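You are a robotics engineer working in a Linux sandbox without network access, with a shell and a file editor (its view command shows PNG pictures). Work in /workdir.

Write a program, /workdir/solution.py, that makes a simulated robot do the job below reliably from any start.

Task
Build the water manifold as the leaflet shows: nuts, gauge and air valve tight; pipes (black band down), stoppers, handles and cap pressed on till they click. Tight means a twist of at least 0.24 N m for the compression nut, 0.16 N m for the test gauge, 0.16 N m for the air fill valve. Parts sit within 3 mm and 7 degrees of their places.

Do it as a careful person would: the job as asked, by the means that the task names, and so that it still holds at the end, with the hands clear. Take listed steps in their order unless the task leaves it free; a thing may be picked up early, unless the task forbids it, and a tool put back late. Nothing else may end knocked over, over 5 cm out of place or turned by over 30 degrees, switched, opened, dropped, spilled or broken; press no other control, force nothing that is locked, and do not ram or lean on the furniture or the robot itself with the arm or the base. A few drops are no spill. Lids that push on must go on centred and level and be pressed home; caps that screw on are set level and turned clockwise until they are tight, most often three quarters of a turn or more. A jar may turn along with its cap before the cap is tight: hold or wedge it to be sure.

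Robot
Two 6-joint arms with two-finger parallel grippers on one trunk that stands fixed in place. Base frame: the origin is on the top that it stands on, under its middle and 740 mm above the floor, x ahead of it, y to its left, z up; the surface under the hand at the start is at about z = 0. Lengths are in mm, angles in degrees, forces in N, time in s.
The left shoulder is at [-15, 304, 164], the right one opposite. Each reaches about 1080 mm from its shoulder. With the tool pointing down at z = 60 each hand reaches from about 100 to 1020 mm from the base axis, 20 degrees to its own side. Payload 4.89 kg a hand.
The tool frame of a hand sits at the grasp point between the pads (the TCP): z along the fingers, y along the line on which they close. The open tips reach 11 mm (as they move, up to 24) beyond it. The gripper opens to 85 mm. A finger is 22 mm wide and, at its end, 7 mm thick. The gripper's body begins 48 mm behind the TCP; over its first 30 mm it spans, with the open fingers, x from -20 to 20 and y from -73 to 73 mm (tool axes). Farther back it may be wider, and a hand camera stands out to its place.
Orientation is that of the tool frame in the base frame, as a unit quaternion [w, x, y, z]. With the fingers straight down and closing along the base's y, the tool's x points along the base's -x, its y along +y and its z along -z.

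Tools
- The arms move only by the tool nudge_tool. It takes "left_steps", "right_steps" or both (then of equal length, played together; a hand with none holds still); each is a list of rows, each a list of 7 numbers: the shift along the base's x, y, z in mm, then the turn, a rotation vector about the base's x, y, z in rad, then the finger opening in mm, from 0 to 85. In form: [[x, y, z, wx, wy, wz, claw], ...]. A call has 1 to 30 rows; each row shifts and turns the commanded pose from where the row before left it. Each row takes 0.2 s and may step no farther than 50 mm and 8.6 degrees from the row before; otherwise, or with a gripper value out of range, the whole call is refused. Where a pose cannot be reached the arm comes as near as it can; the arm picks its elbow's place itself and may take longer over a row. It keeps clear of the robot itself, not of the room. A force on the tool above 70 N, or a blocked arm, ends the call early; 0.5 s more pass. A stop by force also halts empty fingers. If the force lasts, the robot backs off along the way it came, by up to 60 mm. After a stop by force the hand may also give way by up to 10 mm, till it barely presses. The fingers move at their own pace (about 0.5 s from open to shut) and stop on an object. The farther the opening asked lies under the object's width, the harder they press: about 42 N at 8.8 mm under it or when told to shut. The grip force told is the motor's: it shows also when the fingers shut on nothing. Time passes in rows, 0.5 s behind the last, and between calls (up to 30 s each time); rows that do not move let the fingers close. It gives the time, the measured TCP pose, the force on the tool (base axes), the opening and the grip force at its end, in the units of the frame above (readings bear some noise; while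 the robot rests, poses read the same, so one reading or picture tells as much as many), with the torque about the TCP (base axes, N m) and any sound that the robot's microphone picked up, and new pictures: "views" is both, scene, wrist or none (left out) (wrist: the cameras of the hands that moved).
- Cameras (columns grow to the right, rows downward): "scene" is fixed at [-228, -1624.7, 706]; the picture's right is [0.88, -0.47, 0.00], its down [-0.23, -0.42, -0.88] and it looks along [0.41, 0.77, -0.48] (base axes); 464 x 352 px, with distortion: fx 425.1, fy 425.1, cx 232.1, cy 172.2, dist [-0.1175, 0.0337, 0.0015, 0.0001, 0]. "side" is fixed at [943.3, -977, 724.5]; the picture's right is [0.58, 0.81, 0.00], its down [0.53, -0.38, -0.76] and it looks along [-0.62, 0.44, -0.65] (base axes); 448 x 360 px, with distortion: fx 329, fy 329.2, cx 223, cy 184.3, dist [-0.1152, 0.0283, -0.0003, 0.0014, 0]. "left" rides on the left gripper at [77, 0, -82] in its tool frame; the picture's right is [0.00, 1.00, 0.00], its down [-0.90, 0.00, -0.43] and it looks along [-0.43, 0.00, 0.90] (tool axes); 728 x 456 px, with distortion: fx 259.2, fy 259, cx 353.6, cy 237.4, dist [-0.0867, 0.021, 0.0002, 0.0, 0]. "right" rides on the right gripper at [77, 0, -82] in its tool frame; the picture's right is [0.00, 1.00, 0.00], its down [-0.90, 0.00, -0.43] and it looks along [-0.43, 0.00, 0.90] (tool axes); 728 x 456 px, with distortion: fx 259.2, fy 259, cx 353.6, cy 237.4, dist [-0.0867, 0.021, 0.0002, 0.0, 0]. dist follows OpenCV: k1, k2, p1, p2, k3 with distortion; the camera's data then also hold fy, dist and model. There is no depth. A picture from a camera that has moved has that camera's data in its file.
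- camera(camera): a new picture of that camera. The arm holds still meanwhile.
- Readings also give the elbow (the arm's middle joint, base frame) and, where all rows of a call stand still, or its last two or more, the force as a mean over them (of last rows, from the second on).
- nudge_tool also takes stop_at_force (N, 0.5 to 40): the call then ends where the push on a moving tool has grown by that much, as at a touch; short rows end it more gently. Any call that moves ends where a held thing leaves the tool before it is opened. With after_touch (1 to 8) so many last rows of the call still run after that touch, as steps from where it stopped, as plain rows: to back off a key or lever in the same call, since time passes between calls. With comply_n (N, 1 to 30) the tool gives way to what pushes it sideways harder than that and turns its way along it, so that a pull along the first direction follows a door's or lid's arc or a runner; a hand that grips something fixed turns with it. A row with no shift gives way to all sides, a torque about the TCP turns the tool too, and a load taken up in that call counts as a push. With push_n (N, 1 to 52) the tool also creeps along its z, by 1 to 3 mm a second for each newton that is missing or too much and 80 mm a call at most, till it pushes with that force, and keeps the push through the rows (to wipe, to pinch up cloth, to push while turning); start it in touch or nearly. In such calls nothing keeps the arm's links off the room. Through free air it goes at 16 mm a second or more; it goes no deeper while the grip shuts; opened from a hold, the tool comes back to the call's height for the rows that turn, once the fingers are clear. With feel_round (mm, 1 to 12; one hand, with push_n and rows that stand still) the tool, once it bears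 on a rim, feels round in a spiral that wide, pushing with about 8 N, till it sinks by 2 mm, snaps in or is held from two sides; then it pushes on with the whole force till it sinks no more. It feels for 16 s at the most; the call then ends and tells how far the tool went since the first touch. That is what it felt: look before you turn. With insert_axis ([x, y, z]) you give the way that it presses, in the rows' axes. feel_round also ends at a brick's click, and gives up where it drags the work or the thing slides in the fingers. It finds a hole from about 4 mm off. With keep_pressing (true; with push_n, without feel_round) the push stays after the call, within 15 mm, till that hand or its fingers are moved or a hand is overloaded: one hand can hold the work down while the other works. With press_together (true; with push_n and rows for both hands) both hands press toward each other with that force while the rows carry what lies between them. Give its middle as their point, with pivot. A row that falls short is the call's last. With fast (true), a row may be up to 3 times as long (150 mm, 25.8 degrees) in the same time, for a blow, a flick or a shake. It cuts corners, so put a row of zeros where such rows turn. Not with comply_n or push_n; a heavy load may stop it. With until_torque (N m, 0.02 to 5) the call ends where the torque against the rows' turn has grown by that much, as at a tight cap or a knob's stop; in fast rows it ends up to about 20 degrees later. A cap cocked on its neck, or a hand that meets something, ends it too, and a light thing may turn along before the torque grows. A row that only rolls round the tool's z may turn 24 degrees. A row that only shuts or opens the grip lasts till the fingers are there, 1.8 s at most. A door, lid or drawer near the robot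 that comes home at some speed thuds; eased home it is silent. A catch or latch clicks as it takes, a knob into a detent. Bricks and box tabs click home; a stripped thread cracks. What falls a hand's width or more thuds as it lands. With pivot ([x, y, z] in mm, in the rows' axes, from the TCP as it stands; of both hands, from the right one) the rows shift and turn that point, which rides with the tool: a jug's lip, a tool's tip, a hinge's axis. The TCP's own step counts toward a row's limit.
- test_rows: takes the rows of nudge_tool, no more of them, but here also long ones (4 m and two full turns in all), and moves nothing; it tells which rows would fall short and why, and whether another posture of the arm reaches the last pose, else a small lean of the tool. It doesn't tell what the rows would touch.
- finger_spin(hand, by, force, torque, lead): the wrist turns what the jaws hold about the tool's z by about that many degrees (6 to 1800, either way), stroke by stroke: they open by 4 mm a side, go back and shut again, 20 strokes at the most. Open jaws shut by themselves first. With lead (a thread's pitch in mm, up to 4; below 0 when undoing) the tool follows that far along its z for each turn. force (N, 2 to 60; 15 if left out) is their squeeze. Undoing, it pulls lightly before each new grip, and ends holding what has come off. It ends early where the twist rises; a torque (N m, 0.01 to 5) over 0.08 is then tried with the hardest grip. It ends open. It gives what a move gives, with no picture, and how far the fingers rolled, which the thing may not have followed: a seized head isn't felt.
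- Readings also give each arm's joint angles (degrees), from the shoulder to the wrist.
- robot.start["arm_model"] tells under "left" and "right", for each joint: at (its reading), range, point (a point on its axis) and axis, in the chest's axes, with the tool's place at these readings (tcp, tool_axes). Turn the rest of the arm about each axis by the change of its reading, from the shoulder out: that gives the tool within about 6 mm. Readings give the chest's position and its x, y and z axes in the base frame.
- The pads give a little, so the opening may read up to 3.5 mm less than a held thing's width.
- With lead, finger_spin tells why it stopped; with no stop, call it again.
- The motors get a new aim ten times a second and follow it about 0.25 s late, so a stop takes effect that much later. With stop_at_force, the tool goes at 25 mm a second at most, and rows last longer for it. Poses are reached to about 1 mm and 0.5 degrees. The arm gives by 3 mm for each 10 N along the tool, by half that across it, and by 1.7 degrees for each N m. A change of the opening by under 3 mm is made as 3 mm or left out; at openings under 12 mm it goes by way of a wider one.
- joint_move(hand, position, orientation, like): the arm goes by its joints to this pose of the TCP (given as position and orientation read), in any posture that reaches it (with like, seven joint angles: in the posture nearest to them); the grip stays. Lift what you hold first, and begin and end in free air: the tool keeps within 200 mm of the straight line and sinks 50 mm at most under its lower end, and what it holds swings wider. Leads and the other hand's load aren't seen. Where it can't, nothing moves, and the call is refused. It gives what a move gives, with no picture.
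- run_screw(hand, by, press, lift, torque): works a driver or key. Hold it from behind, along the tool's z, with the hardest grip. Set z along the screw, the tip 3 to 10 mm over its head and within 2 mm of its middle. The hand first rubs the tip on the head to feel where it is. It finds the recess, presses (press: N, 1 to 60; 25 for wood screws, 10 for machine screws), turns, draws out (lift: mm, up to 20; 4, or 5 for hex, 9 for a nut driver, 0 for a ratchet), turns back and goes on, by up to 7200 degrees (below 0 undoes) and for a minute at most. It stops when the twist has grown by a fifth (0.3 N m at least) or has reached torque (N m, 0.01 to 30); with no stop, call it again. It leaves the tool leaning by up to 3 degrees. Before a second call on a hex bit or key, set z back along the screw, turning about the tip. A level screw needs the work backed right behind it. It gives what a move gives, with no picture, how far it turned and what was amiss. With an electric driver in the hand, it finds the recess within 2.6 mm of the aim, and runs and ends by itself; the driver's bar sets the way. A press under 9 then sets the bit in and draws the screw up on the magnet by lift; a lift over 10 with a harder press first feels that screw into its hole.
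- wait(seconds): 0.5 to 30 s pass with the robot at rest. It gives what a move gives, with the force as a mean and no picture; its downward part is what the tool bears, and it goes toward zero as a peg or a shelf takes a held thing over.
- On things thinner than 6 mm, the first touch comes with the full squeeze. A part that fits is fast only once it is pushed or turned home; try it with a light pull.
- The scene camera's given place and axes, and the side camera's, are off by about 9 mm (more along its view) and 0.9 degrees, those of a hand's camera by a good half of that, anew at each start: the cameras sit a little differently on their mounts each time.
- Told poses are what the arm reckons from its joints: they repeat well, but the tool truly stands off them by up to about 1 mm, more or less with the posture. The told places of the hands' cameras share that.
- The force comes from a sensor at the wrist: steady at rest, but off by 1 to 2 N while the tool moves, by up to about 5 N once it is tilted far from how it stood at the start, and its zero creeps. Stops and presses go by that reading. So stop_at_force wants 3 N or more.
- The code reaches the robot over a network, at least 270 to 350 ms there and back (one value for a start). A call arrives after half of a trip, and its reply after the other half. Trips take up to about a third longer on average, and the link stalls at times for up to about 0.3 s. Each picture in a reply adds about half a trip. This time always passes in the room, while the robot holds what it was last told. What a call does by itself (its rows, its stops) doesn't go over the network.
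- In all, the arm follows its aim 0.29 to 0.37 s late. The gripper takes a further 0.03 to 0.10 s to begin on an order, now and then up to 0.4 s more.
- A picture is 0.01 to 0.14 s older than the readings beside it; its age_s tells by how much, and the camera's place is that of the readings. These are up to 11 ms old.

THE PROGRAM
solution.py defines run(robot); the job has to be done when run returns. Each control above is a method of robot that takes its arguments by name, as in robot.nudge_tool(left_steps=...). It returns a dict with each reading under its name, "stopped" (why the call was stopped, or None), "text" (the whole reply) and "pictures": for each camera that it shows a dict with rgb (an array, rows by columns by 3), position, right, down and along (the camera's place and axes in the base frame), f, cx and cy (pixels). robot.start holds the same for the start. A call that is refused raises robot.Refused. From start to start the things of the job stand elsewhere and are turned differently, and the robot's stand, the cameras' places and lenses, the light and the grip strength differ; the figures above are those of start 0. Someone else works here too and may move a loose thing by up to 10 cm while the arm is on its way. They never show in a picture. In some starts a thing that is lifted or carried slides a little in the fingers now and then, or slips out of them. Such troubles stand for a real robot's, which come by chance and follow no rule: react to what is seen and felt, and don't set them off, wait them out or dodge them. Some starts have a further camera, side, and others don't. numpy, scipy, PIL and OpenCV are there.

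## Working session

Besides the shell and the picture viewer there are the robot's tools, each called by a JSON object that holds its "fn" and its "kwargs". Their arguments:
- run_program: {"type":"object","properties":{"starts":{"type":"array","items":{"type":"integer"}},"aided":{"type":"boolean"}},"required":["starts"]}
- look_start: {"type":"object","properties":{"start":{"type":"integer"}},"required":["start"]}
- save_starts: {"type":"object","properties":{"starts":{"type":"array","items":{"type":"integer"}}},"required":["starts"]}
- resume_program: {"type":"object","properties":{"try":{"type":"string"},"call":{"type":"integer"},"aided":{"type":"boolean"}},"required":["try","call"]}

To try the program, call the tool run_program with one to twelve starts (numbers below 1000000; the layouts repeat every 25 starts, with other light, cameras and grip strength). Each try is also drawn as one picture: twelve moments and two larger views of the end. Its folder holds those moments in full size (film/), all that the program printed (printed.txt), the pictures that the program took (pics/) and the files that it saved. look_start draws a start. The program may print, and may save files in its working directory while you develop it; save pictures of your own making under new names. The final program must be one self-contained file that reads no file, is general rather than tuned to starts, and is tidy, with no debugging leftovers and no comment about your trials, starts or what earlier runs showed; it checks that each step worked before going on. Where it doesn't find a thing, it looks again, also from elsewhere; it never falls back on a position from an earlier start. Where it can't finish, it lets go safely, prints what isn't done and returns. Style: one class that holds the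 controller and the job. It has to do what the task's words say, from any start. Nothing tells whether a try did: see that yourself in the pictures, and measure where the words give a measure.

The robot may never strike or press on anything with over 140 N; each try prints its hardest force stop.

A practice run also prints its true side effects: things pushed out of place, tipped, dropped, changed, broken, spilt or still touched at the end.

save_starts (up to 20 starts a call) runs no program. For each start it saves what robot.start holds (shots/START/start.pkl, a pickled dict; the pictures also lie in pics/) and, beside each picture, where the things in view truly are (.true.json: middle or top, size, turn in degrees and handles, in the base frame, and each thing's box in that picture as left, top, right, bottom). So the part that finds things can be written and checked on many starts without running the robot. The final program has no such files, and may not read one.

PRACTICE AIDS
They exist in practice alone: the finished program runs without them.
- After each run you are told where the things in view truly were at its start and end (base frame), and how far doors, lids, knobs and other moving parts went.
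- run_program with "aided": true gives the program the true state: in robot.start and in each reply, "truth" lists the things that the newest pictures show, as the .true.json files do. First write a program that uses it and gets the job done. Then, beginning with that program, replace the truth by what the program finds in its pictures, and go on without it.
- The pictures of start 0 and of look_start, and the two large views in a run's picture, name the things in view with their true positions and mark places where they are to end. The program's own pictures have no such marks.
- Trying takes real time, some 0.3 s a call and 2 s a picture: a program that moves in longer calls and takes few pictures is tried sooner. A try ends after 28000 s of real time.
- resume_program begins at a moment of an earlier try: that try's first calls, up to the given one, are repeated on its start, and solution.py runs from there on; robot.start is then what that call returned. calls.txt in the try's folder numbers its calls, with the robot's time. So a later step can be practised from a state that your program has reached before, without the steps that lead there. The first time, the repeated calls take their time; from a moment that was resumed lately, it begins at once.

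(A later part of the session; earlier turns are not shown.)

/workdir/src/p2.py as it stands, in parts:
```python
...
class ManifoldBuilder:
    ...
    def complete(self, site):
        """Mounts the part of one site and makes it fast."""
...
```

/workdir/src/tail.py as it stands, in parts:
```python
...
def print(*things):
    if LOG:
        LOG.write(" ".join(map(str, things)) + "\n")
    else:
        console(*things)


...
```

{"fn": "run_program", "kwargs": {"starts": [212,214,217,219,220,223,226,227]}}

```text
start 212: the program ran to its end; ended at 1970 s after 772 calls; force stops 0; side effects: none; picture: runs/012_start212/film.png
truly, at the start (base frame, mm): water manifold middle [227.0, -140.0, 42.0], turned -90.0 degrees; compression ring middle [409.0, -341.0, 5.0], turned 126.0 degrees; compression ring middle [366.0, -256.0, 5.0], turned 9.0 degrees; compression ring middle [249.0, -479.0, 5.0], turned -70.0 degrees; red pex pipe middle [338.0, 190.0, 53.0], turned -78.0 degrees; compression nut middle [190.0, -470.0, 11.0], turned -67.0 degrees; pipe stopper middle [408.0, 95.0, 11.0], turned -171.0 degrees; red valve handle middle [422.0, -225.0, 7.0], turned -169.0 degrees; white pex pipe middle [348.0, 141.0, 53.0], turned -78.0 degrees; compression nut middle [285.0, -380.0, 11.0], turned -106.0 degrees; pipe stopper middle [315.0, 30.0, 11.0], turned -15.0 degrees; white valve handle middle [165.0, -373.0, 7.0], turned 86.0 degrees; blue pex pipe middle [327.0, 239.0, 53.0], turned -78.0 degrees; compression nut middle [324.0, -552.0, 11.0], turned 23.0 degrees; pipe stopper middle [342.0, -78.0, 11.0], turned -127.0 degrees; blue valve handle middle [484.0, -422.0, 7.0], turned 108.0 degrees
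truly, at the end (base frame, mm): water manifold middle [225.0, -143.0, 42.0], turned -89.0 degrees; compression ring middle [237.0, -143.0, 72.0], turned 0.0 degrees; red pex pipe middle [237.0, -78.0, 113.0], turned -46.0 degrees; compression nut middle [238.0, -208.0, 70.0], turned 39.0 degrees; pipe stopper middle [237.0, -78.0, 158.0], turned -177.0 degrees; red valve handle middle [192.0, -78.0, 60.0], turned 91.0 degrees; white pex pipe middle [237.0, -143.0, 113.0], turned -63.0 degrees; compression nut middle [237.0, -78.0, 70.0], turned 105.0 degrees; pipe stopper middle [238.0, -208.0, 158.0], turned 177.0 degrees; white valve handle middle [192.0, -143.0, 60.0], turned 90.0 degrees; blue pex pipe middle [238.0, -208.0, 113.0], turned -61.0 degrees; compression nut middle [237.0, -143.0, 70.0], turned -60.0 degrees; pipe stopper middle [237.0, -143.0, 158.0], turned -177.0 degrees; blue valve handle middle [193.0, -208.0, 60.0], turned -89.0 degrees; test gauge middle [239.0, -278.0, 77.0], turned -45.0 degrees; air fill valve middle [236.0, -13.0, 76.0], turned 1.0 degrees
calls 772 clock 1969.9 mounted 18 loose 0

start 214: the program ran to its end; ended at 819 s after 405 calls; force stops 0; side effects: pm pipe0 is still touched; picture: runs/012_start214/film.png
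truly, at the start (base frame, mm): water manifold middle [321.0, -81.0, 42.0], turned -87.0 degrees; compression ring middle [425.0, -359.0, 5.0], turned 81.0 degrees; compression ring middle [159.0, -235.0, 5.0], turned -131.0 degrees; compression ring middle [136.0, -290.0, 5.0], turned 168.0 degrees; red pex pipe middle [389.0, 211.0, 53.0], turned -97.0 degrees; compression nut middle [470.0, -470.0, 11.0], turned -179.0 degrees; pipe stopper middle [262.0, 226.0, 11.0], turned -35.0 degrees; red valve handle middle [363.0, -363.0, 7.0], turned 22.0 degrees; white pex pipe middle [383.0, 161.0, 53.0], turned -97.0 degrees; compression nut middle [436.0, -187.0, 11.0], turned -117.0 degrees; pipe stopper middle [418.0, 18.0, 11.0], turned -90.0 degrees; white valve handle middle [274.0, -505.0, 7.0], turned 5.0 degrees; blue pex pipe middle [396.0, 260.0, 53.0], turned -97.0 degrees; compression nut middle [281.0, -414.0, 11.0], turned -84.0 degrees; pipe stopper middle [397.0, 323.0, 11.0], turned 172.0 degrees; blue valve handle middle [453.0, -265.0, 7.0], turned -38.0 degrees
truly, at the end (base frame, mm): water manifold middle [315.0, -81.0, 42.0], turned -86.0 degrees; compression ring middle [328.0, -81.0, 72.0], turned 94.0 degrees; compression ring middle [323.0, -16.0, 73.0], turned -99.0 degrees; compression ring middle [333.0, -145.0, 73.0], turned 122.0 degrees; red pex pipe middle [323.0, -16.0, 113.0], turned -136.0 degrees; compression nut middle [323.0, -16.0, 70.0], turned 64.0 degrees; pipe stopper middle [262.0, 226.0, 11.0], turned -35.0 degrees; red valve handle middle [363.0, -363.0, 7.0], turned 22.0 degrees; white pex pipe middle [328.0, -81.0, 113.0], turned -108.0 degrees; compression nut middle [328.0, -81.0, 70.0], turned 50.0 degrees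; pipe stopper middle [418.0, 18.0, 11.0], turned -90.0 degrees; white valve handle middle [274.0, -505.0, 7.0], turned 5.0 degrees; blue pex pipe middle [333.0, -145.0, 113.0], turned -151.0 degrees; compression nut middle [281.0, -414.0, 11.0], turned -84.0 degrees; pipe stopper middle [397.0, 323.0, 11.0], turned 172.0 degrees; blue valve handle middle [453.0, -265.0, 7.0], turned -38.0 degrees
CRASH ^^^^^^^^^^^^^^^^^^
  File "solution.py", line 1642, in swing
    start, axis = arm.command, apply(self.manifold, [site.x, site.y, site.part.pose[2, 3] + 10])
                                                                     ^^^^^^^^^^^^^^
AttributeError: 'NoneType' object has no attribute 'pose'

calls 405 clock 818.8 mounted 7 loose 10

start 217: the program ran to its end; ended at 2491 s after 1025 calls; force stops 0; side effects: none; picture: runs/012_start217/film.png
truly, at the start (base frame, mm): water manifold middle [277.0, -90.0, 42.0], turned -90.0 degrees; compression ring middle [456.0, -128.0, 5.0], turned 20.0 degrees; compression ring middle [356.0, -527.0, 5.0], turned -162.0 degrees; compression ring middle [295.0, -334.0, 5.0], turned -114.0 degrees; red pex pipe middle [302.0, 242.0, 53.0], turned -94.0 degrees; compression nut middle [136.0, -156.0, 11.0], turned 141.0 degrees; pipe stopper middle [224.0, 338.0, 11.0], turned 85.0 degrees; red valve handle middle [116.0, -275.0, 7.0], turned -32.0 degrees; white pex pipe middle [299.0, 192.0, 53.0], turned -94.0 degrees; compression nut middle [324.0, -427.0, 11.0], turned -2.0 degrees; pipe stopper middle [362.0, -78.0, 11.0], turned -123.0 degrees; white valve handle middle [423.0, -480.0, 7.0], turned 151.0 degrees; blue pex pipe middle [306.0, 292.0, 53.0], turned -94.0 degrees; compression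 nut middle [208.0, -419.0, 11.0], turned 119.0 degrees; pipe stopper middle [393.0, 290.0, 11.0], turned 33.0 degrees; blue valve handle middle [223.0, -503.0, 7.0], turned -20.0 degrees
truly, at the end (base frame, mm): water manifold middle [277.0, -89.0, 42.0], turned -89.0 degrees; compression ring middle [290.0, -89.0, 72.0], turned 45.0 degrees; compression ring middle [290.0, -154.0, 72.0], turned -131.0 degrees; compression ring middle [288.0, -24.0, 72.0], turned -117.0 degrees; red pex pipe middle [288.0, -24.0, 113.0], turned -136.0 degrees; compression nut middle [289.0, -89.0, 70.0], turned -127.0 degrees; pipe stopper middle [224.0, 338.0, 11.0], turned 85.0 degrees; red valve handle middle [116.0, -275.0, 7.0], turned -32.0 degrees; white pex pipe middle [289.0, -89.0, 113.0], turned -86.0 degrees; compression nut middle [288.0, -24.0, 70.0], turned 137.0 degrees; pipe stopper middle [289.0, -89.0, 158.0], turned -88.0 degrees; white valve handle middle [423.0, -480.0, 7.0], turned 151.0 degrees; blue pex pipe middle [291.0, -154.0, 113.0], turned -175.0 degrees; compression nut middle [291.0, -154.0, 70.0], turned -67.0 degrees; pipe stopper middle [288.0, -24.0, 158.0], turned -14.0 degrees; blue valve handle middle [223.0, -503.0, 7.0], turned -20.0 degrees
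calls 1025 clock 2490.4 mounted 11 loose 7

start 219: the program ran to its end; ended at 1754 s after 771 calls; force stops 0; side effects: none; picture: runs/012_start219/film.png
truly, at the start (base frame, mm): water manifold middle [274.0, -39.0, 42.0], turned -90.0 degrees; compression ring middle [393.0, -233.0, 5.0], turned 86.0 degrees; compression ring middle [430.0, -186.0, 5.0], turned -1.0 degrees; compression ring middle [376.0, -83.0, 5.0], turned 8.0 degrees; red pex pipe middle [321.0, 254.0, 53.0], turned -118.0 degrees; compression nut middle [429.0, -85.0, 11.0], turned -106.0 degrees; pipe stopper middle [306.0, 423.0, 11.0], turned -85.0 degrees; red valve handle middle [204.0, -251.0, 7.0], turned 146.0 degrees; white pex pipe middle [297.0, 210.0, 53.0], turned -118.0 degrees; compression nut middle [109.0, -267.0, 11.0], turned -132.0 degrees; pipe stopper middle [134.0, 178.0, 11.0], turned -129.0 degrees; white valve handle middle [345.0, -340.0, 7.0], turned -126.0 degrees; blue pex pipe middle [344.0, 298.0, 53.0], turned -118.0 degrees; compression nut middle [115.0, -194.0, 11.0], turned -59.0 degrees; pipe stopper middle [474.0, 309.0, 11.0], turned -62.0 degrees; blue valve handle middle [112.0, 19.0, 7.0], turned -118.0 degrees
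truly, at the end (base frame, mm): water manifold middle [272.0, -41.0, 42.0], turned -90.0 degrees; compression ring middle [285.0, -106.0, 72.0], turned 104.0 degrees; compression ring middle [284.0, 24.0, 72.0], turned 17.0 degrees; compression ring middle [285.0, -40.0, 72.0], turned 30.0 degrees; red pex pipe middle [284.0, 24.0, 113.0], turned -85.0 degrees; compression nut middle [285.0, -41.0, 70.0], turned 52.0 degrees; pipe stopper middle [285.0, -106.0, 158.0], turned 176.0 degrees; red valve handle middle [239.0, 24.0, 60.0], turned 89.0 degrees; white pex pipe middle [285.0, -41.0, 113.0], turned -103.0 degrees; compression nut middle [285.0, -106.0, 70.0], turned 30.0 degrees; pipe stopper middle [285.0, -41.0, 158.0], turned 168.0 degrees; white valve handle middle [240.0, -41.0, 60.0], turned 90.0 degrees; blue pex pipe middle [285.0, -106.0, 113.0], turned -89.0 degrees; compression nut middle [284.0, 24.0, 70.0], turned 107.0 degrees; pipe stopper middle [284.0, 24.0, 158.0], turned -151.0 degrees; blue valve handle middle [240.0, -106.0, 60.0], turned 90.0 degrees
calls 771 clock 1754.3 mounted 18 loose 0

start 220: the program ran to its end; ended at 1892 s after 805 calls; force stops 0; side effects: none; picture: runs/012_start220/film.png
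truly, at the start (base frame, mm): water manifold middle [277.0, -90.0, 42.0], turned -90.0 degrees; compression ring middle [121.0, -268.0, 5.0], turned -133.0 degrees; compression ring middle [233.0, -479.0, 5.0], turned -93.0 degrees; compression ring middle [136.0, -190.0, 5.0], turned 170.0 degrees; red pex pipe middle [300.0, 219.0, 53.0], turned -88.0 degrees; compression nut middle [448.0, -184.0, 11.0], turned -156.0 degrees; pipe stopper middle [451.0, 135.0, 11.0], turned 42.0 degrees; red valve handle middle [400.0, -125.0, 7.0], turned -158.0 degrees; white pex pipe middle [301.0, 169.0, 53.0], turned -88.0 degrees; compression nut middle [323.0, -359.0, 11.0], turned 91.0 degrees; pipe stopper middle [144.0, -67.0, 11.0], turned 154.0 degrees; white valve handle middle [73.0, -110.0, 7.0], turned -108.0 degrees; blue pex pipe middle [298.0, 269.0, 53.0], turned -88.0 degrees; compression nut middle [182.0, -287.0, 11.0], turned 60.0 degrees; pipe stopper middle [378.0, 286.0, 11.0], turned 69.0 degrees; blue valve handle middle [317.0, -304.0, 7.0], turned -111.0 degrees
truly, at the end (base frame, mm): water manifold middle [270.0, -93.0, 42.0], turned -90.0 degrees; compression ring middle [282.0, -158.0, 72.0], turned -120.0 degrees; compression ring middle [283.0, -28.0, 72.0], turned -91.0 degrees; compression ring middle [283.0, -93.0, 72.0], turned -162.0 degrees; red pex pipe middle [283.0, -28.0, 113.0], turned -125.0 degrees; compression nut middle [283.0, -93.0, 70.0], turned 20.0 degrees; pipe stopper middle [283.0, -28.0, 158.0], turned 107.0 degrees; red valve handle middle [238.0, -28.0, 60.0], turned 89.0 degrees; white pex pipe middle [283.0, -93.0, 113.0], turned -94.0 degrees; compression nut middle [283.0, -28.0, 70.0], turned -138.0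 degrees; pipe stopper middle [282.0, -158.0, 158.0], turned 169.0 degrees; white valve handle middle [238.0, -93.0, 60.0], turned 90.0 degrees; blue pex pipe middle [282.0, -158.0, 113.0], turned -169.0 degrees; compression nut middle [282.0, -158.0, 70.0], turned -127.0 degrees; pipe stopper middle [283.0, -93.0, 158.0], turned 151.0 degrees; blue valve handle middle [237.0, -158.0, 60.0], turned 90.0 degrees
calls 805 clock 1891.4 mounted 18 loose 0

start 223: the program ran to its end; ended at 1689 s after 741 calls; force stops 0; side effects: none; picture: runs/012_start223/film.png
truly, at the start (base frame, mm): water manifold middle [277.0, -90.0, 42.0], turned -90.0 degrees; compression ring middle [269.0, -512.0, 5.0], turned 74.0 degrees; compression ring middle [447.0, -483.0, 5.0], turned -76.0 degrees; compression ring middle [351.0, -294.0, 5.0], turned 125.0 degrees; red pex pipe middle [391.0, 180.0, 53.0], turned -97.0 degrees; compression nut middle [456.0, -256.0, 11.0], turned -38.0 degrees; pipe stopper middle [372.0, -67.0, 11.0], turned 135.0 degrees; red valve handle middle [526.0, -403.0, 7.0], turned -157.0 degrees; white pex pipe middle [385.0, 130.0, 53.0], turned -97.0 degrees; compression nut middle [448.0, -29.0, 11.0], turned 177.0 degrees; pipe stopper middle [220.0, 169.0, 11.0], turned -114.0 degrees; white valve handle middle [342.0, -435.0, 7.0], turned 20.0 degrees; blue pex pipe middle [398.0, 230.0, 53.0], turned -97.0 degrees; compression nut middle [321.0, -364.0, 11.0], turned -91.0 degrees; pipe stopper middle [406.0, 293.0, 11.0], turned -109.0 degrees; blue valve handle middle [156.0, -324.0, 7.0], turned 82.0 degrees
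truly, at the end (base frame, mm): water manifold middle [274.0, -79.0, 42.0], turned -88.0 degrees; compression ring middle [289.0, -144.0, 72.0], turned 116.0 degrees; compression ring middle [285.0, -15.0, 72.0], turned -82.0 degrees; compression ring middle [286.0, -79.0, 72.0], turned 173.0 degrees; red pex pipe middle [284.0, -14.0, 113.0], turned -126.0 degrees; compression nut middle [289.0, -144.0, 70.0], turned 137.0 degrees; pipe stopper middle [287.0, -79.0, 158.0], turned -179.0 degrees; red valve handle middle [240.0, -15.0, 60.0], turned 93.0 degrees; white pex pipe middle [287.0, -79.0, 113.0], turned -111.0 degrees; compression nut middle [287.0, -79.0, 70.0], turned -21.0 degrees; pipe stopper middle [284.0, -14.0, 158.0], turned 167.0 degrees; white valve handle middle [242.0, -80.0, 60.0], turned 92.0 degrees; blue pex pipe middle [289.0, -144.0, 113.0], turned -173.0 degrees; compression nut middle [284.0, -14.0, 70.0], turned 119.0 degrees; pipe stopper middle [289.0, -144.0, 158.0], turned 155.0 degrees; blue valve handle middle [244.0, -145.0, 60.0], turned 92.0 degrees
calls 741 clock 1689.3 mounted 18 loose 0

start 226: the program ran to its end; ended at 459 s after 199 calls; force stops 0; side effects: none; picture: runs/012_start226/film.png
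truly, at the start (base frame, mm): water manifold middle [278.0, 10.0, 42.0], turned -90.0 degrees; compression ring middle [486.0, -316.0, 5.0], turned -98.0 degrees; compression ring middle [420.0, -244.0, 5.0], turned -83.0 degrees; compression ring middle [459.0, -243.0, 5.0], turned 112.0 degrees; red pex pipe middle [471.0, 221.0, 53.0], turned -83.0 degrees; compression nut middle [130.0, -91.0, 11.0], turned -138.0 degrees; pipe stopper middle [160.0, 71.0, 11.0], turned 48.0 degrees; red valve handle middle [436.0, 11.0, 7.0], turned -97.0 degrees; white pex pipe middle [477.0, 171.0, 53.0], turned -83.0 degrees; compression nut middle [86.0, -153.0, 11.0], turned 15.0 degrees; pipe stopper middle [136.0, 276.0, 11.0], turned 22.0 degrees; white valve handle middle [128.0, -12.0, 7.0], turned 59.0 degrees; blue pex pipe middle [466.0, 271.0, 53.0], turned -83.0 degrees; compression nut middle [227.0, -336.0, 11.0], turned -5.0 degrees; pipe stopper middle [454.0, 63.0, 11.0], turned 17.0 degrees; blue valve handle middle [423.0, -166.0, 7.0], turned 127.0 degrees
truly, at the end (base frame, mm): water manifold middle [278.0, 10.0, 42.0], turned -90.0 degrees; compression ring middle [486.0, -316.0, 5.0], turned -98.0 degrees; compression ring middle [420.0, -244.0, 5.0], turned -83.0 degrees; compression ring middle [459.0, -243.0, 5.0], turned 112.0 degrees; red pex pipe middle [290.0, 75.0, 113.0], turned -117.0 degrees; compression nut middle [130.0, -91.0, 11.0], turned -138.0 degrees; pipe stopper middle [160.0, 71.0, 11.0], turned 48.0 degrees; red valve handle middle [436.0, 11.0, 7.0], turned -97.0 degrees; white pex pipe middle [290.0, 10.0, 113.0], turned -99.0 degrees; compression nut middle [86.0, -153.0, 11.0], turned 15.0 degrees; pipe stopper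 middle [136.0, 276.0, 11.0], turned 22.0 degrees; white valve handle middle [128.0, -12.0, 7.0], turned 59.0 degrees; blue pex pipe middle [316.0, -53.0, 65.0], turned -90.0 degrees; compression nut middle [227.0, -336.0, 11.0], turned -5.0 degrees; pipe stopper middle [454.0, 63.0, 11.0], turned 17.0 degrees; blue valve handle middle [423.0, -166.0, 7.0], turned 127.0 degrees
calls 199 clock 459.2 mounted 2 loose 15

start 227: the program ran to its end; ended at 1967 s after 844 calls; force stops 1, the hardest at 70 N; side effects: none; picture: runs/012_start227/film.png
truly, at the start (base frame, mm): water manifold middle [260.0, -127.0, 42.0], turned -103.0 degrees; compression ring middle [398.0, -364.0, 5.0], turned 93.0 degrees; compression ring middle [224.0, -346.0, 5.0], turned -9.0 degrees; compression ring middle [391.0, -409.0, 5.0], turned 72.0 degrees; red pex pipe middle [332.0, 193.0, 53.0], turned -92.0 degrees; compression nut middle [54.0, -271.0, 11.0], turned 54.0 degrees; pipe stopper middle [313.0, 334.0, 11.0], turned 30.0 degrees; red valve handle middle [227.0, -481.0, 7.0], turned -84.0 degrees; white pex pipe middle [330.0, 143.0, 53.0], turned -92.0 degrees; compression nut middle [452.0, -140.0, 11.0], turned 122.0 degrees; pipe stopper middle [421.0, 262.0, 11.0], turned 10.0 degrees; white valve handle middle [460.0, 60.0, 7.0], turned -99.0 degrees; blue pex pipe middle [334.0, 243.0, 53.0], turned -92.0 degrees; compression nut middle [420.0, -500.0, 11.0], turned -122.0 degrees; pipe stopper middle [177.0, 259.0, 11.0], turned -167.0 degrees; blue valve handle middle [319.0, -491.0, 7.0], turned 10.0 degrees
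truly, at the end (base frame, mm): water manifold middle [255.0, -116.0, 42.0], turned -100.0 degrees; compression ring middle [278.0, -54.0, 72.0], turned 104.0 degrees; compression ring middle [256.0, -182.0, 72.0], turned 9.0 degrees; compression ring middle [267.0, -118.0, 72.0], turned 87.0 degrees; red pex pipe middle [278.0, -54.0, 113.0], turned -117.0 degrees; compression nut middle [256.0, -182.0, 70.0], turned 37.0 degrees; red valve handle middle [234.0, -46.0, 60.0], turned 80.0 degrees; white pex pipe middle [267.0, -118.0, 113.0], turned -95.0 degrees; compression nut middle [267.0, -118.0, 70.0], turned -83.0 degrees; pipe stopper middle [267.0, -118.0, 158.0], turned -70.0 degrees; white valve handle middle [223.0, -110.0, 60.0], turned 80.0 degrees; blue pex pipe middle [256.0, -182.0, 113.0], turned -173.0 degrees; compression nut middle [278.0, -54.0, 70.0], turned 79.0 degrees; pipe stopper middle [278.0, -54.0, 158.0], turned 171.0 degrees; blue valve handle middle [212.0, -174.0, 60.0], turned 81.0 degrees; test gauge middle [244.0, -251.0, 77.0], turned 30.0 degrees
calls 844 clock 1966.5 mounted 18 loose 0
```

```bash
cd /workdir; cat > tmp/ls.py <<'E'
import sys,re,glob
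def blocks(path):
    L=open(path).read().split('\n'); out=[]; cur=None; t=0
    for i,l in enumerate(L):
        m=re.match(r'\s+#(\d+) t(\d+)',l)
        if m: t=int(m.group(2)); c=int(m.group(1))
        if l.startswith('> complete('): cur=dict(name=l[11:-1],t0=t,lines=[],i=i+1); out.append(cur)
        if cur: cur['lines'].append(l); cur['t1']=t
    return L,out
if __name__=='__main__':
  for d in sorted(glob.glob(f'/workdir/runs/{sys.argv[1]}*')):
    L,B=blocks(d+'/log.txt'); s=[]
    for b in B:
        T='\n'.join(b['lines']); fl=''
        for k,p in (('T','< take = False'),('S','> put_down'),('I','< insert = False'),('L','< lead_home = False'),('B','< bring = None'),('P','> press_home'),('p','< press_home = False'),('G','< tighten = False'),('M','< see_manifold = False'),('N','< best_plan = None'),('R','REACH'),('k','> park'),('F','force on the tool'),('m','< measure = False')):
            n=T.count(p)
            if n: fl+=k+(str(n) if n>1 else '')
        n=b['name'].split(); s.append(f"{n[0][0] if len(n)>1 else ''}{n[-1][:2]}:{b['t1']-b['t0']}{fl}")
    print(d[-12:],' '.join(s),[l[:90] for l in L if l.startswith(('Stopped','Could'))])
E
python3 tmp/ls.py 012
```

```text
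012_start212 wpi:33 rpi:31 bpi:35 wri:33F rri:29 bri:38F wnu:404 rnu:184 bnu:296 wst:40 rst:58PF bst:91SPF wha:39 rha:61PF bha:131S2 va:202SM ca:30 ga:178k []
012_start214 wpi:32 rpi:34 bpi:30 wri:35F rri:26 bri:28 wnu:350 rnu:238 []
012_start217 wpi:31 rpi:29 bpi:28 wri:33F rri:36F bri:35F wnu:494 rnu:401 bnu:485TLFm wst:32 rst:35 bst:759N14k ['Stopped: the blue stopper could not be made fast. Not done: blue stopper, white handle, re']
012_start219 wpi:31 rpi:32 bpi:28 wri:28 rri:31F bri:75SIL2F3 wnu:353 rnu:174 bnu:199 wst:58PF rst:67S bst:60S wha:64S rha:61S bha:73SMF va:179SF ca:28 ga:166k []
012_start220 wpi:31 rpi:35 bpi:32 wri:27 rri:54IBF bri:30 wnu:368 rnu:275 bnu:204 wst:37 rst:65S bst:57S wha:58SF rha:60SF bha:149S2IB va:151 ca:31 ga:180k []
012_start223 wpi:31 rpi:33 bpi:28 wri:35F rri:27 bri:38F wnu:342 rnu:167 bnu:202 wst:28 rst:37 bst:63SIB wha:36 rha:66SRF bha:159T2SR2kF va:157 ca:26 ga:167k []
012_start226 wpi:33 rpi:30 bpi:341TPpkFm ['Stopped: no blue pipe is to be found. Not done: blue pipe, white ring, red ring, blue ring']
012_start227 wpi:33 rpi:36 bpi:34 wri:28 rri:37F bri:40F wnu:552 rnu:184 bnu:224 wst:40 rst:58PF bst:56PF wha:55S rha:67SF bha:93S2 va:184 ca:31 ga:166k []
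```

View /workdir/runs/012_start212/film.png

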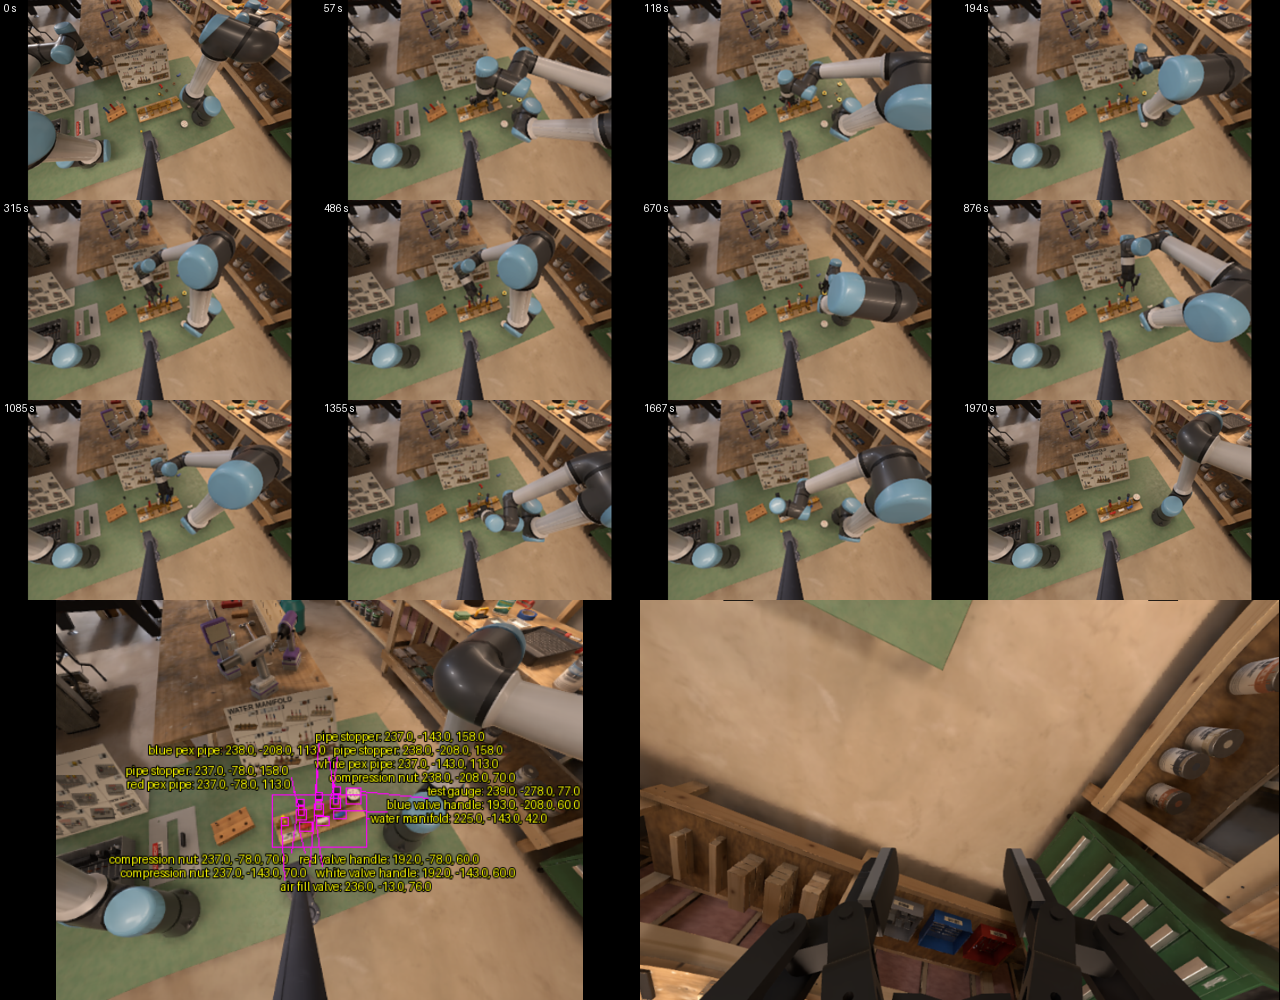

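```bash
cd /workdir; cat > tmp/lb.py <<'E'
import sys,re
from ls import blocks
run,name=sys.argv[1],sys.argv[2]; a=int(sys.argv[3]) if len(sys.argv)>3 else 0; b=int(sys.argv[4]) if len(sys.argv)>4 else 999
L,B=blocks(f'/workdir/runs/{run}/log.txt' if '_' in run else __import__('glob').glob(f'/workdir/runs/*_start{run}')[-1]+'/log.txt')
for k in B:
    if k['name']==name:
        out=[]
        for l in k['lines']:
            if l.startswith(('> track','< track','> search','< search = True','> measure','< measure = True','> take','> best_plan','< complete','> see_m','< see_manifold = True','> stroke_plan','> lead_home','> insert','> complete','> bring','< take = True','< put_down')): continue
            l=re.sub(r' cpu [\d.]+','',l); l=re.sub(r'mount .*','',l); l=l.replace('stop_at_force','saf').replace('until_torque','ut').replace('feel_round','feel').replace('push_n','push').replace('  ',' ').replace(', ',' ').replace(' -> ',' ').replace('yaw ','y').replace('tilt ','t').replace('gap ','')
            out.append(l[:175])
        print('\n'.join(out[a:b]))
E
cd tmp; python3 lb.py 212 "white pipe"; python3 lb.py 212 "white ring"; python3 lb.py 212 "white nut" 0 48; echo ...; python3 lb.py 212 "white nut" -26
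```

```text
< best_plan = plan right direct=True cost=2.2 w=(15 15) white pipe standing [347.7 140. ] dir 0 r300 s1.30 tool [347.6 140.0 54.0] y-45 t2
  #23 t62 r 8r g35 [350.3 137.7 144.4] y-45 t2 35.2 F [0.0 0.3 0.8] Tz 0.0
  #24 picture
 measured white pipe standing [347.9 141.3] dir 14 r186 s1.30
  #25 t64 r 1r g35 [349.8 139.4 134.1] y-45 t2 35.2 F [0.0 0.5 0.5] Tz 0.01
  #26 t68 r 17r g35 saf=8 [348.6 140.7 54.2] y-45 t2 35.2 F [-0.4 0.9 0.4] Tz 0.02
  #27 t70 r 1r g0 [348.5 140.7 54.4] y-45 t2 15.5 F [-0.4 0.3 0.8] Tz 0.01
  #28 t72 r 4r g0 [348.3 140.8 114.6] y-45 t2 15.5 F [0.4 0.3 -0.2] Tz -0.01
  #29 t74 r 7r g0 [241.5 -140.9 175.9] y-30 t2 15.5 F [0.2 0.9 0.3] Tz 0.02
  #30 picture
 manifold [227.3 -140.4 0.0 y-90.0] 
  #31 t76 r 1r g0 [241.4 -140.8 136.6] y-30 t2 15.5 F [0.5 0.9 0.2] Tz 0.01
  #32 t78 r 1r g0 [240.7 -140.3 136.4] y-30 t2 15.5 F [0.2 0.7 0.2] Tz 0.0
< bring = [240.7 -140.5 130.4 y150.0]
  #33 t87 r 1r g0 push=50 feel=3 [240.4 -139.9 114.2] y-30 t1 15.5 F [-0.3 -0.8 2.2] Tz 0.02 HEARD snap STOP stopped in row 1 (right hand): it sank and bears again or is held 
< lead_home = True
  #34 t88 r 1r g22 [240.5 -139.5 114.1] y-30 t1 22.5 F [-0.4 0.8 0.7] Tz -0.01
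  #35 t90 r 2r g22 [240.1 -139.8 175.2] y-30 t2 22.5 F [-0.1 0.6 -0.6] Tz -0.03
< insert = True
Done: white pipe.
< best_plan = plan right direct=True cost=1.6 w=(20 21.5) copper ring standing [ 364.9 -255.6] dir 0 r287 s1.29 tool [364.8 -255.6 26.9] y-30 t2
  #63 t159 r 8r g22 [366.2 -256.7 87.5] y-30 t2 22.5 F [-0.2 0.6 0.4] Tz 0.01
  #64 t161 r 1r g34 [366.2 -256.7 87.4] y-30 t2 34.5 F [-0.1 0.8 0.6] Tz 0.02
  #65 picture
 measured copper ring standing [ 365. -255.8] dir 1 r180 s1.34
  #66 t163 r 1r g34 [366.6 -256.7 77.6] y-30 t2 34.5 F [0.6 0.6 0.6] Tz -0.01
  #67 t166 r 11r g34 saf=8 [365.3 -255.8 27.4] y-30 t2 34.5 F [0.1 0.4 0.1] Tz 0.0
  #68 t168 r 1r g0 [365.4 -255.9 27.4] y-30 t2 20.8 F [0.0 0.5 0.5] Tz -0.01
  #69 t169 r 2r g0 [365.2 -255.8 52.7] y-30 t2 20.8 F [0.1 0.6 -0.7] Tz -0.02
  #70 t172 r 6r g0 [241.0 -140.2 231.4] y-45 t2 20.8 F [0.0 0.9 0.2] Tz -0.02
  #71 picture
 manifold [227.6 -139.4 0.0 y-90.0] 
  #72 t174 r 1r g0 [240.9 -139.5 192.5] y-45 t2 20.8 F [0.0 0.5 0.0] Tz 0.01
< bring = [240.4 -139.7 185.4 y135.0]
  #73 t176 r 9r g0 saf=4 [240.8 -139.5 184.3] y-45 t2 20.8 F [0.3 0.7 1.0] Tz 0.01 STOP stopped in row 7 (right hand): the force on the tool changed by as much as was asked; t
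  #74 t184 r 1r g0 push=8 feel=3 [240.6 -139.0 110.0] y-45 t2 20.5 F [-0.2 0.9 1.4] Tz -0.01 STOP stopped in row 1 (right hand): it sank and bears again or is held from two si
  #75 t186 r 2r g0 saf=8 [240.2 -139.3 115.4] y-45 t2 20.5 F [-0.1 0.9 -0.5] Tz 0.01
< lead_home = True
  #76 t187 r 1r g28 [240.3 -139.3 115.3] y-45 t2 28.5 F [-0.1 0.8 -0.2] Tz 0.0
  #77 t189 r 3r g28 [240.4 -139.7 230.2] y-45 t2 28.5 F [0.3 0.9 -0.3] Tz -0.01
< insert = True
Done: white ring.
< best_plan = plan right direct=True cost=1.1 w=(31.3 34) brass nut standing [ 323.5 -551.8] dir 1 r145 s1.32 tool [323.6 -551.9 30.3] y-210 t2
  #108 t260 r 12r g28 [321.3 -550.8 90.2] y-210 t2 28.5 F [-0.2 0.5 0.2] Tz 0.0
  #109 t261 r 1r g47 [321.3 -550.8 90.1] y-210 t2 47.5 F [0.0 0.3 -0.1] Tz 0.0
  #110 picture
 measured brass nut standing [ 323.8 -552.2] dir -2 r176 s1.41
  #111 t263 r 1r g47 [322.4 -551.4 80.5] y-210 t2 47.5 F [0.3 0.5 0.4] Tz -0.01
  #112 t267 r 11r g47 saf=8 [323.3 -552.0 30.6] y-210 t2 47.2 F [0.4 1.1 0.9] Tz -0.03
  #113 t269 r 1r g0 [323.3 -551.9 30.6] y-210 t2 32.8 F [0.6 1.5 0.5] Tz -0.04
  #114 t270 r 2r g0 [323.6 -552.4 55.9] y-210 t2 32.8 F [0.4 0.7 -0.6] Tz -0.01
  #115 t275 r 19r g0 [240.1 -140.6 234.2] y-60 t2 32.8 F [0.6 0.8 -0.7] Tz -0.01
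  #116 picture
 manifold [227.6 -139.3 0.0 y-90.0] 
  #117 t278 r 1r g0 [240.3 -140.5 195.0] y-60 t2 32.8 F [0.5 0.6 -0.8] Tz -0.02
  #118 t279 r 1r g0 [240.6 -139.6 194.7] y-60 t2 32.8 F [0.2 0.5 -0.3] Tz -0.01
< bring = [240.4 -139.9 188.6 y120.0]
  #119 t282 r 9r g0 saf=4 [240.5 -139.7 179.1] y-60 t2 32.8 F [0.3 1.2 -0.5] Tz 0.0
  #120 t286 r 14r g0 saf=8 [240.1 -139.4 112.9] y-60 t2 32.8 F [0.4 1.3 -0.5] Tz 0.02
< lead_home = True
  #121 t287 r 1r g41 [240.0 -139.4 112.9] y-60 t2 41.5 F [0.4 1.4 0.2] Tz 0.03
  #122 t289 r 3r g41 [240.0 -139.5 233.3] y-60 t2 41.5 F [0.5 1.1 -0.1] Tz 0.0
< insert = True
> tighten(white nut)
< stroke_plan = strokes right t52 centre 360.0 sweep 30
  #123 t293 r 10r g40 [314.7 -139.5 141.2] y-0 t52 41.5 F [-0.2 -0.4 -0.1] Tz -0.03
  #124 picture
 manifold [226.9 -138.9 0.0 y-90.0] 
  #125 t295 r 1r g40 [298.2 -138.9 128.1] y-0 t52 41.5 F [-0.1 0.0 -0.4] Tz 0.02
  #126 t299 r 13r g40 saf=8 [251.9 -138.7 92.2] y-0 t52 41.5 F [0.3 0.2 0.1] Tz 0.04
  #127 t301 r 2r g40 [251.5 -135.7 92.4] y15 t52 41.5 F [-0.3 -0.8 -0.5] Tz -0.09
  #128 t303 r 1r g26 [251.5 -136.0 92.5] y15 t52 33.5 F [-1.4 -4.5 0.2] Tz -0.03
  #129 t305 r 4r g26 ut=0.22 [251.7 -142.1 92.2] y-15 t52 33.5 F [-0.2 -1.7 -0.4] Tz 0.1
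  #130 t306 r 1r g40 [251.9 -141.0 92.2] y-15 t52 39.5 F [0.3 0.3 -0.1] Tz 0.05
  #131 t308 r 4r g40 [251.7 -135.9 92.2] y15 t52 39.5 F [-0.5 -0.9 -0.3] Tz -0.1
  #132 t310 r 1r g26 [251.7 -136.1 92.3] y15 t52 33.5 F [-0.9 -4.3 0.6] Tz -0.06
  #133 t312 r 4r g26 ut=0.22 [251.6 -142.4 92.2] y-15 t52 33.5 F [0.1 -2.5 0.0] Tz 0.11
  #134 t314 r 1r g40 [251.8 -141.2 92.2] y-15 t52 39.5 F [0.2 0.2 -0.8] Tz 0.03
  #135 t315 r 4r g40 [251.5 -135.3 92.3] y15 t52 39.5 F [-0.8 -0.5 -0.8] Tz -0.05
  #136 t318 r 1r g26 [251.8 -135.9 92.3] y15 t52 31.2 F [1.7 -2.0 -0.1] Tz -0.05
  #137 t320 r 4r g26 ut=0.22 [252.0 -142.2 92.2] y-15 t52 31.2 F [2.5 -1.7 0.0] Tz 0.11
  #138 t321 r 1r g40 [250.9 -141.9 92.1] y-15 t52 40.8 F [0.7 0.5 -0.6] Tz 0.11
  #139 t323 r 4r g40 [251.9 -135.8 92.1] y15 t52 40.8 F [0.1 -0.4 -0.2] Tz -0.07
  #140 t324 r 1r g26 [251.9 -136.1 92.2] y15 t52 33.5 F [2.5 -2.0 -0.3] Tz -0.06
  #141 t326 r 4r g26 ut=0.22 [251.8 -142.1 91.9] y-15 t52 33.5 F [0.9 -2.8 -0.8] Tz 0.11
  #142 t328 r 1r g40 [251.8 -142.1 91.9] y-15 t52 40.5 F [0.7 0.1 -0.8] Tz 0.05
  #143 t330 r 4r g40 [251.7 -135.1 91.7] y15 t52 40.5 F [-0.4 -0.2 0.4] Tz -0.02
  #144 t332 r 1r g26 [252.1 -135.8 91.8] y15 t52 33.5 F [1.8 -1.4 -0.1] Tz 0.03
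  #145 t334 r 4r g26 ut=0.22 [252.1 -141.9 91.7] y-15 t52 33.5 F [3.1 -3.5 -0.6] Tz 0.15
  #146 t336 r 1r g40 [252.1 -141.9 91.6] y-15 t52 39.5 F [0.2 0.4 -0.4] Tz 0.09
...
  #290 t615 r 1r g40 [252.8 -141.3 91.8] y-15 t52 40.0 F [-0.4 -0.3 -1.1] Tz -0.02
  #291 t617 r 4r g40 [252.8 -134.5 91.6] y15 t52 40.0 F [-0.3 -1.2 -0.5] Tz -0.16
  #292 t619 r 1r g26 [252.9 -134.9 91.7] y15 t52 31.5 F [2.4 -2.8 -0.4] Tz -0.12
  #293 t621 r 4r g26 ut=0.22 [253.2 -141.3 91.7] y-15 t52 31.5 F [1.1 0.4 -1.5] Tz 0.06
  #294 t622 r 1r g40 [253.3 -141.3 91.7] y-15 t52 40.0 F [0.7 0.0 -1.5] Tz 0.04
  #295 t624 r 4r g40 [252.4 -134.4 92.0] y15 t52 40.0 F [0.0 -0.3 -0.8] Tz -0.04
  #296 t627 r 1r g26 [252.3 -134.9 91.9] y15 t52 33.2 F [-0.1 -3.7 -0.1] Tz -0.06
  #297 t629 r 4r g26 ut=0.22 [252.5 -141.1 91.8] y-15 t52 33.2 F [0.9 -0.2 -1.0] Tz 0.09
  #298 t631 r 1r g40 [252.6 -141.2 91.7] y-15 t52 40.5 F [0.5 0.2 -1.1] Tz 0.05
  #299 t632 r 4r g40 [252.1 -134.1 91.6] y15 t52 40.5 F [-0.5 -0.6 -0.6] Tz -0.06
  #300 t634 r 1r g26 [252.4 -134.9 91.8] y15 t52 33.5 F [-0.9 -3.9 0.4] Tz -0.06
  #301 t635 r 4r g26 ut=0.22 [251.9 -137.0 91.7] y5 t52 33.2 F [-1.9 -0.2 1.6] Tz -0.16 STOP stopped in row 3 (right hand): the torque grew by the a
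  #302 t637 r 1r g40 [252.9 -137.2 91.8] y6 t52 40.5 F [-0.1 0.0 -0.1] Tz -0.01
  #303 t638 r 2r g40 [252.3 -135.0 91.5] y16 t52 40.5 F [0.0 0.1 -0.4] Tz -0.01
  #304 t640 r 1r g0 [252.5 -134.8 91.7] y16 t52 34.0 F [0.7 -0.2 -0.4] Tz -0.07
  #305 t648 r 25r g0 ut=0.75 [252.8 -140.6 91.7] y-14 t52 31.5 F [0.8 -0.3 -0.6] Tz 0.34
  #306 t649 r 1r g40 [252.8 -140.7 91.7] y-14 t52 40.8 F [0.6 0.0 -0.7] Tz 0.03
  #307 t651 r 4r g40 [252.2 -134.8 91.7] y16 t52 40.8 F [-0.3 -1.0 -0.6] Tz -0.12
  #308 t652 r 1r g0 [252.4 -134.8 91.7] y16 t52 33.5 F [0.8 -1.6 0.6] Tz -0.07
  #309 t654 r 25r g0 ut=0.75 [252.5 -135.1 91.7] y14 t52 33.5 F [-0.6 -0.7 0.1] Tz -0.1 STOP stopped in row 3 (right hand): the torque grew by the a
  #310 t656 r 1r g40 [252.6 -135.1 91.6] y15 t52 39.5 F [-0.9 -0.6 -0.5] Tz -0.06
  #311 t657 r 1r g40 [252.5 -135.1 91.6] y15 t52 39.5 F [-0.7 -0.7 -0.6] Tz -0.08
  #312 t658 r 2r g40 [253.3 -138.0 91.5] y0 t52 39.5 F [-0.2 -0.1 -0.7] Tz 0.0
  #313 t660 r 2r g40 [314.3 -139.1 140.5] y0 t52 39.5 F [-0.5 -0.9 -1.2] Tz -0.09
< tighten = True
Done: white nut.
```

```bash
cd /workdir/tmp; python3 lb.py 212 "white stopper"; python3 lb.py 212 "red stopper";  python3 lb.py 212 "red handle"; python3 lb.py 212 "cap"
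```

```text
< best_plan = plan right direct=True cost=8.3 w=(20 21.5) black stopper lying [341.6 -79.2] dir 54 r215 s1.12 tool [349.0 -69.0 28.2] y54 t35
  #494 t1145 r 12r g34 [368.8 -41.0 77.2] y55 t35 33.5 F [-1.5 -0.9 -0.4] Tz 0.03
  #495 picture
 measured black stopper lying [342. -78.3] dir 53 r178 s1.22
  #496 t1147 r 1r g34 [366.8 -44.8 68.9] y54 t35 33.5 F [-0.8 -0.8 -1.1] Tz -0.01
  #497 t1151 r 11r g34 saf=8 [349.2 -68.6 28.5] y54 t35 33.5 F [-0.8 -0.5 -0.9] Tz -0.01
  #498 t1152 r 1r g0 [349.2 -68.5 28.6] y54 t35 20.8 F [-1.1 -0.7 -0.3] Tz -0.01
  #499 t1154 r 2r g0 [349.2 -67.9 53.3] y54 t35 20.8 F [-0.7 -0.5 -0.8] Tz -0.04
  #500 t1158 r 17r g0 [220.1 -139.9 229.0] y0 t-55 20.8 F [0.4 0.8 -1.5] Tz -0.11
  #501 picture
 manifold [226.2 -139.4 0.0 y-89.4] 
  #502 t1161 r 1r g0 [219.7 -140.1 189.5] y0 t-55 20.8 F [0.0 0.4 -1.1] Tz -0.07
  #503 t1162 r 1r g0 [220.4 -138.8 189.9] y0 t-55 20.8 F [0.3 0.4 -1.7] Tz -0.09
< bring = [220.2 -139.5 183.6 y-179.4]
  #504 t1177 r 1r g0 push=50 feel=3 [220.8 -139.8 164.8] y2 t-65 20.8 F [0.8 0.6 0.5] Tz -0.11 HEARD snap STOP stopped in row 1 (right hand): it sank and bears again or is hel
< lead_home = True
  #505 t1178 r 1r g28 [220.7 -139.8 164.8] y2 t-65 28.0 F [0.9 0.4 -1.6] Tz -0.07
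  #506 t1180 r 2r g28 [219.7 -140.5 228.4] y0 t-55 28.0 F [0.0 0.5 -2.4] Tz -0.11
< insert = True
Done: white stopper.
< best_plan = plan right direct=True cost=9.0 w=(20 21.5) black stopper lying [408.5 94.6] dir 10 r261 s1.21 tool [420.9 96.9 28.2] y10 t35
  #507 t1184 r 12r g28 [454.6 103.0 77.0] y10 t35 28.0 F [-1.3 -0.4 -1.2] Tz 0.01
  #508 t1186 r 1r g34 [454.7 102.8 76.9] y10 t35 34.0 F [-1.2 -0.7 -0.8] Tz -0.06
  #509 picture
 measured black stopper lying [408.2 95. ] dir 9 r178 s1.20
  #510 t1188 r 1r g34 [448.4 101.1 69.1] y9 t35 34.0 F [0.1 -0.8 -1.0] Tz -0.09
  #511 t1189 r 1r g34 [448.7 101.5 68.9] y9 t35 34.0 F [0.2 -0.8 -1.2] Tz -0.07
  #512 t1193 r 11r g34 saf=8 [421.0 97.3 28.2] y9 t35 34.0 F [0.1 -0.3 -0.6] Tz -0.03
  #513 t1194 r 1r g0 [421.1 97.3 28.3] y9 t35 20.8 F [-0.4 -0.4 -0.2] Tz -0.03
  #514 t1196 r 2r g0 [420.6 97.2 53.1] y9 t35 20.8 F [-0.2 -0.3 -1.0] Tz -0.06
  #515 t1200 r 13r g0 [219.9 -74.4 229.6] y0 t-55 20.8 F [0.7 0.9 -1.2] Tz -0.16
  #516 picture
 manifold [226.2 -139.4 0.0 y-89.4] 
  #517 t1202 r 1r g0 [219.8 -74.0 190.7] y0 t-55 20.8 F [0.2 1.2 -2.0] Tz -0.17
< bring = [219.9 -74.5 184.6 y-179.4]
  #518 t1221 r 1r g0 push=50 feel=3 [221.4 -73.0 171.4] y3 t-56 20.8 F [-1.4 -7.8 6.0] Tz -0.22
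< lead_home = True
  #519 t1224 r 1r g28 [221.3 -74.2 171.5] y3 t-56 28.5 F [0.4 0.5 -1.4] Tz -0.1
  #520 t1225 r 2r g28 [220.2 -72.4 227.5] y1 t-55 28.5 F [0.7 0.3 -2.1] Tz -0.08
< insert = True
> press_home(red stopper)
  #521 t1229 r 13r g0 [238.0 -73.8 250.5] y-59 t0 0.0 F [-0.2 0.2 -1.0] Tz -0.02
  #522 picture
 manifold [227.0 -139.6 0.0 y-89.3] 
  #523 t1231 r 1r g0 [239.0 -74.2 215.2] y-59 t0 0.0 F [0.2 0.3 -0.3] Tz -0.03
  #524 t1234 r 9r g0 saf=5 [239.0 -74.1 196.4] y-59 t0 0.0 F [0.0 0.2 0.1] Tz -0.01 STOP stopped in row 9 (right hand): the force on the tool changed by as much as was asked; 
  #525 t1237 r 8r g0 push=52 [239.2 -73.8 194.8] y-59 t0 0.0 F [-4.8 -6.1 51.2] Tz -0.02 HEARD snap
  #526 t1238 r 2r g0 [238.4 -75.3 229.2] y-59 t0 0.0 F [0.4 0.0 -1.4] Tz -0.04
< press_home = True
Done: red stopper.
< best_plan = plan right direct=True cost=10.6 w=(42 42) red handle lying [ 421.1 -225.3] dir 101 r185 s1.21 tool [417.9 -209.5 23.9] y-259 t55
  #573 t1375 r 26r g49 [408.4 -161.2 58.5] y-259 t55 48.8 F [-1.8 -1.1 -1.3] Tz 0.16
  #574 t1376 r 1r g55 [408.4 -161.4 58.3] y-259 t55 55.5 F [-1.8 -1.5 -1.3] Tz 0.16
  #575 picture
 measured red handle lying [ 421.5 -225.2] dir 101 r181 s1.20
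  #576 t1378 r 1r g55 [410.4 -169.6 52.3] y-259 t55 55.5 F [-1.8 -0.7 -0.7] Tz 0.14
  #577 t1382 r 11r g55 saf=8 [418.2 -210.2 24.0] y-259 t55 55.5 F [-1.8 -0.7 -0.2] Tz 0.14
  #578 t1384 r 1r g0 [418.4 -210.1 24.1] y-259 t55 42.0 F [-1.7 -0.5 -0.1] Tz 0.12
  #579 t1386 r 2r g0 [418.2 -209.9 49.3] y-259 t55 42.0 F [-1.6 -1.3 -2.0] Tz 0.1
  #580 t1392 r 23r g0 [176.7 -76.7 128.0] y1 t-35 42.0 F [0.5 -0.3 -0.5] Tz 0.0
  #581 picture
 manifold [226.8 -140.7 0.0 y-89.5] 
  #582 t1394 r 1r g0 [176.7 -77.3 89.4] y1 t-35 42.0 F [0.2 -0.2 -0.5] Tz 0.01
  #583 t1395 r 1r g0 [176.3 -75.4 89.3] y1 t-35 42.0 F [-0.3 -0.1 -0.6] Tz 0.0
< bring = [176.7 -76.0 83.3 y-179.4]
  #584 t1414 r 1r g0 push=50 feel=3 [175.6 -79.4 76.6] y1 t-36 42.0 F [1.0 5.1 6.7] Tz 0.02
< lead_home = True
  #585 t1417 r 1r g49 [175.5 -79.1 76.9] y1 t-36 48.8 F [-0.2 0.1 -0.8] Tz -0.05
  #586 t1418 r 2r g49 [176.3 -78.9 125.0] y0 t-35 48.8 F [-0.1 0.0 -0.8] Tz -0.05
< insert = True
> press_home(red handle)
  #587 t1420 r 2r g0 [192.5 -75.4 148.4] y1 t-20 0.0 F [-0.2 0.3 -0.4] Tz -0.06
  #588 picture
 manifold [226.1 -143.0 0.0 y-89.0] 
  #589 t1422 r 1r g0 [191.4 -78.1 113.7] y1 t-20 0.0 F [-0.3 0.1 -0.1] Tz -0.02
  #590 t1425 r 9r g0 saf=5 [191.6 -78.0 92.4] y1 t-20 0.0 F [-0.9 0.1 1.0] Tz 0.0 STOP stopped in row 9 (right hand): the force on the tool changed by as much as was asked; th
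  #591 t1428 r 8r g0 push=52 [191.4 -77.9 90.9] y1 t-21 0.0 F [-4.4 -12.6 51.1] Tz -0.06 HEARD snap
  #592 t1429 r 2r g0 [191.2 -78.4 128.6] y1 t-20 0.0 F [-0.4 0.5 -1.4] Tz -0.05
< press_home = True
Done: red handle.
< best_plan = plan right direct=True cost=3.2 w=(14 15.5) brass cap standing [107.  36.6] dir 1 r385 s1.38 tool [107.2 36.8 30.4] y45 t12
  #699 t1766 r 6r g29 [115.7 45.4 89.5] y45 t12 29.5 F [-0.5 -0.3 0.4] Tz -0.02
  #700 picture
 measured brass cap standing [107.1 36.8] dir -1 r182 s1.39
  #701 t1768 r 1r g29 [114.3 44.1 79.4] y45 t12 29.5 F [-0.4 -0.4 -0.1] Tz -0.03
  #702 t1771 r 10r g29 saf=8 [107.9 37.3 29.9] y45 t12 29.5 F [-0.6 -0.3 -0.1] Tz -0.02
  #703 t1773 r 1r g0 [107.8 37.3 30.0] y45 t12 14.8 F [-0.6 -0.1 0.3] Tz -0.02
  #704 t1774 r 2r g0 [107.7 37.2 55.3] y45 t12 14.8 F [-1.1 -0.5 -0.7] Tz -0.03
  #705 t1776 r 4r g0 [237.3 -12.2 171.8] y46 t12 14.8 F [-1.3 0.2 -0.1] Tz 0.0
  #706 picture
 manifold [225.6 -142.8 0.0 y-88.9] 
  #707 t1778 r 1r g0 [236.2 -11.8 133.4] y46 t12 14.8 F [-1.0 0.0 -0.1] Tz -0.01
< bring = [236.2 -12.0 127.3 y-133.9]
  #708 t1789 r 1r g0 push=50 feel=3 [237.0 -12.4 115.1] y47 t12 14.8 F [-2.8 0.0 2.5] Tz 0.02 HEARD snap STOP stopped in row 1 (right hand): it sank and bears again or is held
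< lead_home = True
  #709 t1790 r 1r g22 [237.0 -12.4 115.1] y47 t12 21.5 F [-1.4 0.0 0.0] Tz 0.0
  #710 t1792 r 2r g22 [236.0 -11.9 172.5] y46 t12 21.5 F [-0.9 -1.0 -0.1] Tz -0.05
< insert = True
Done: cap.
```

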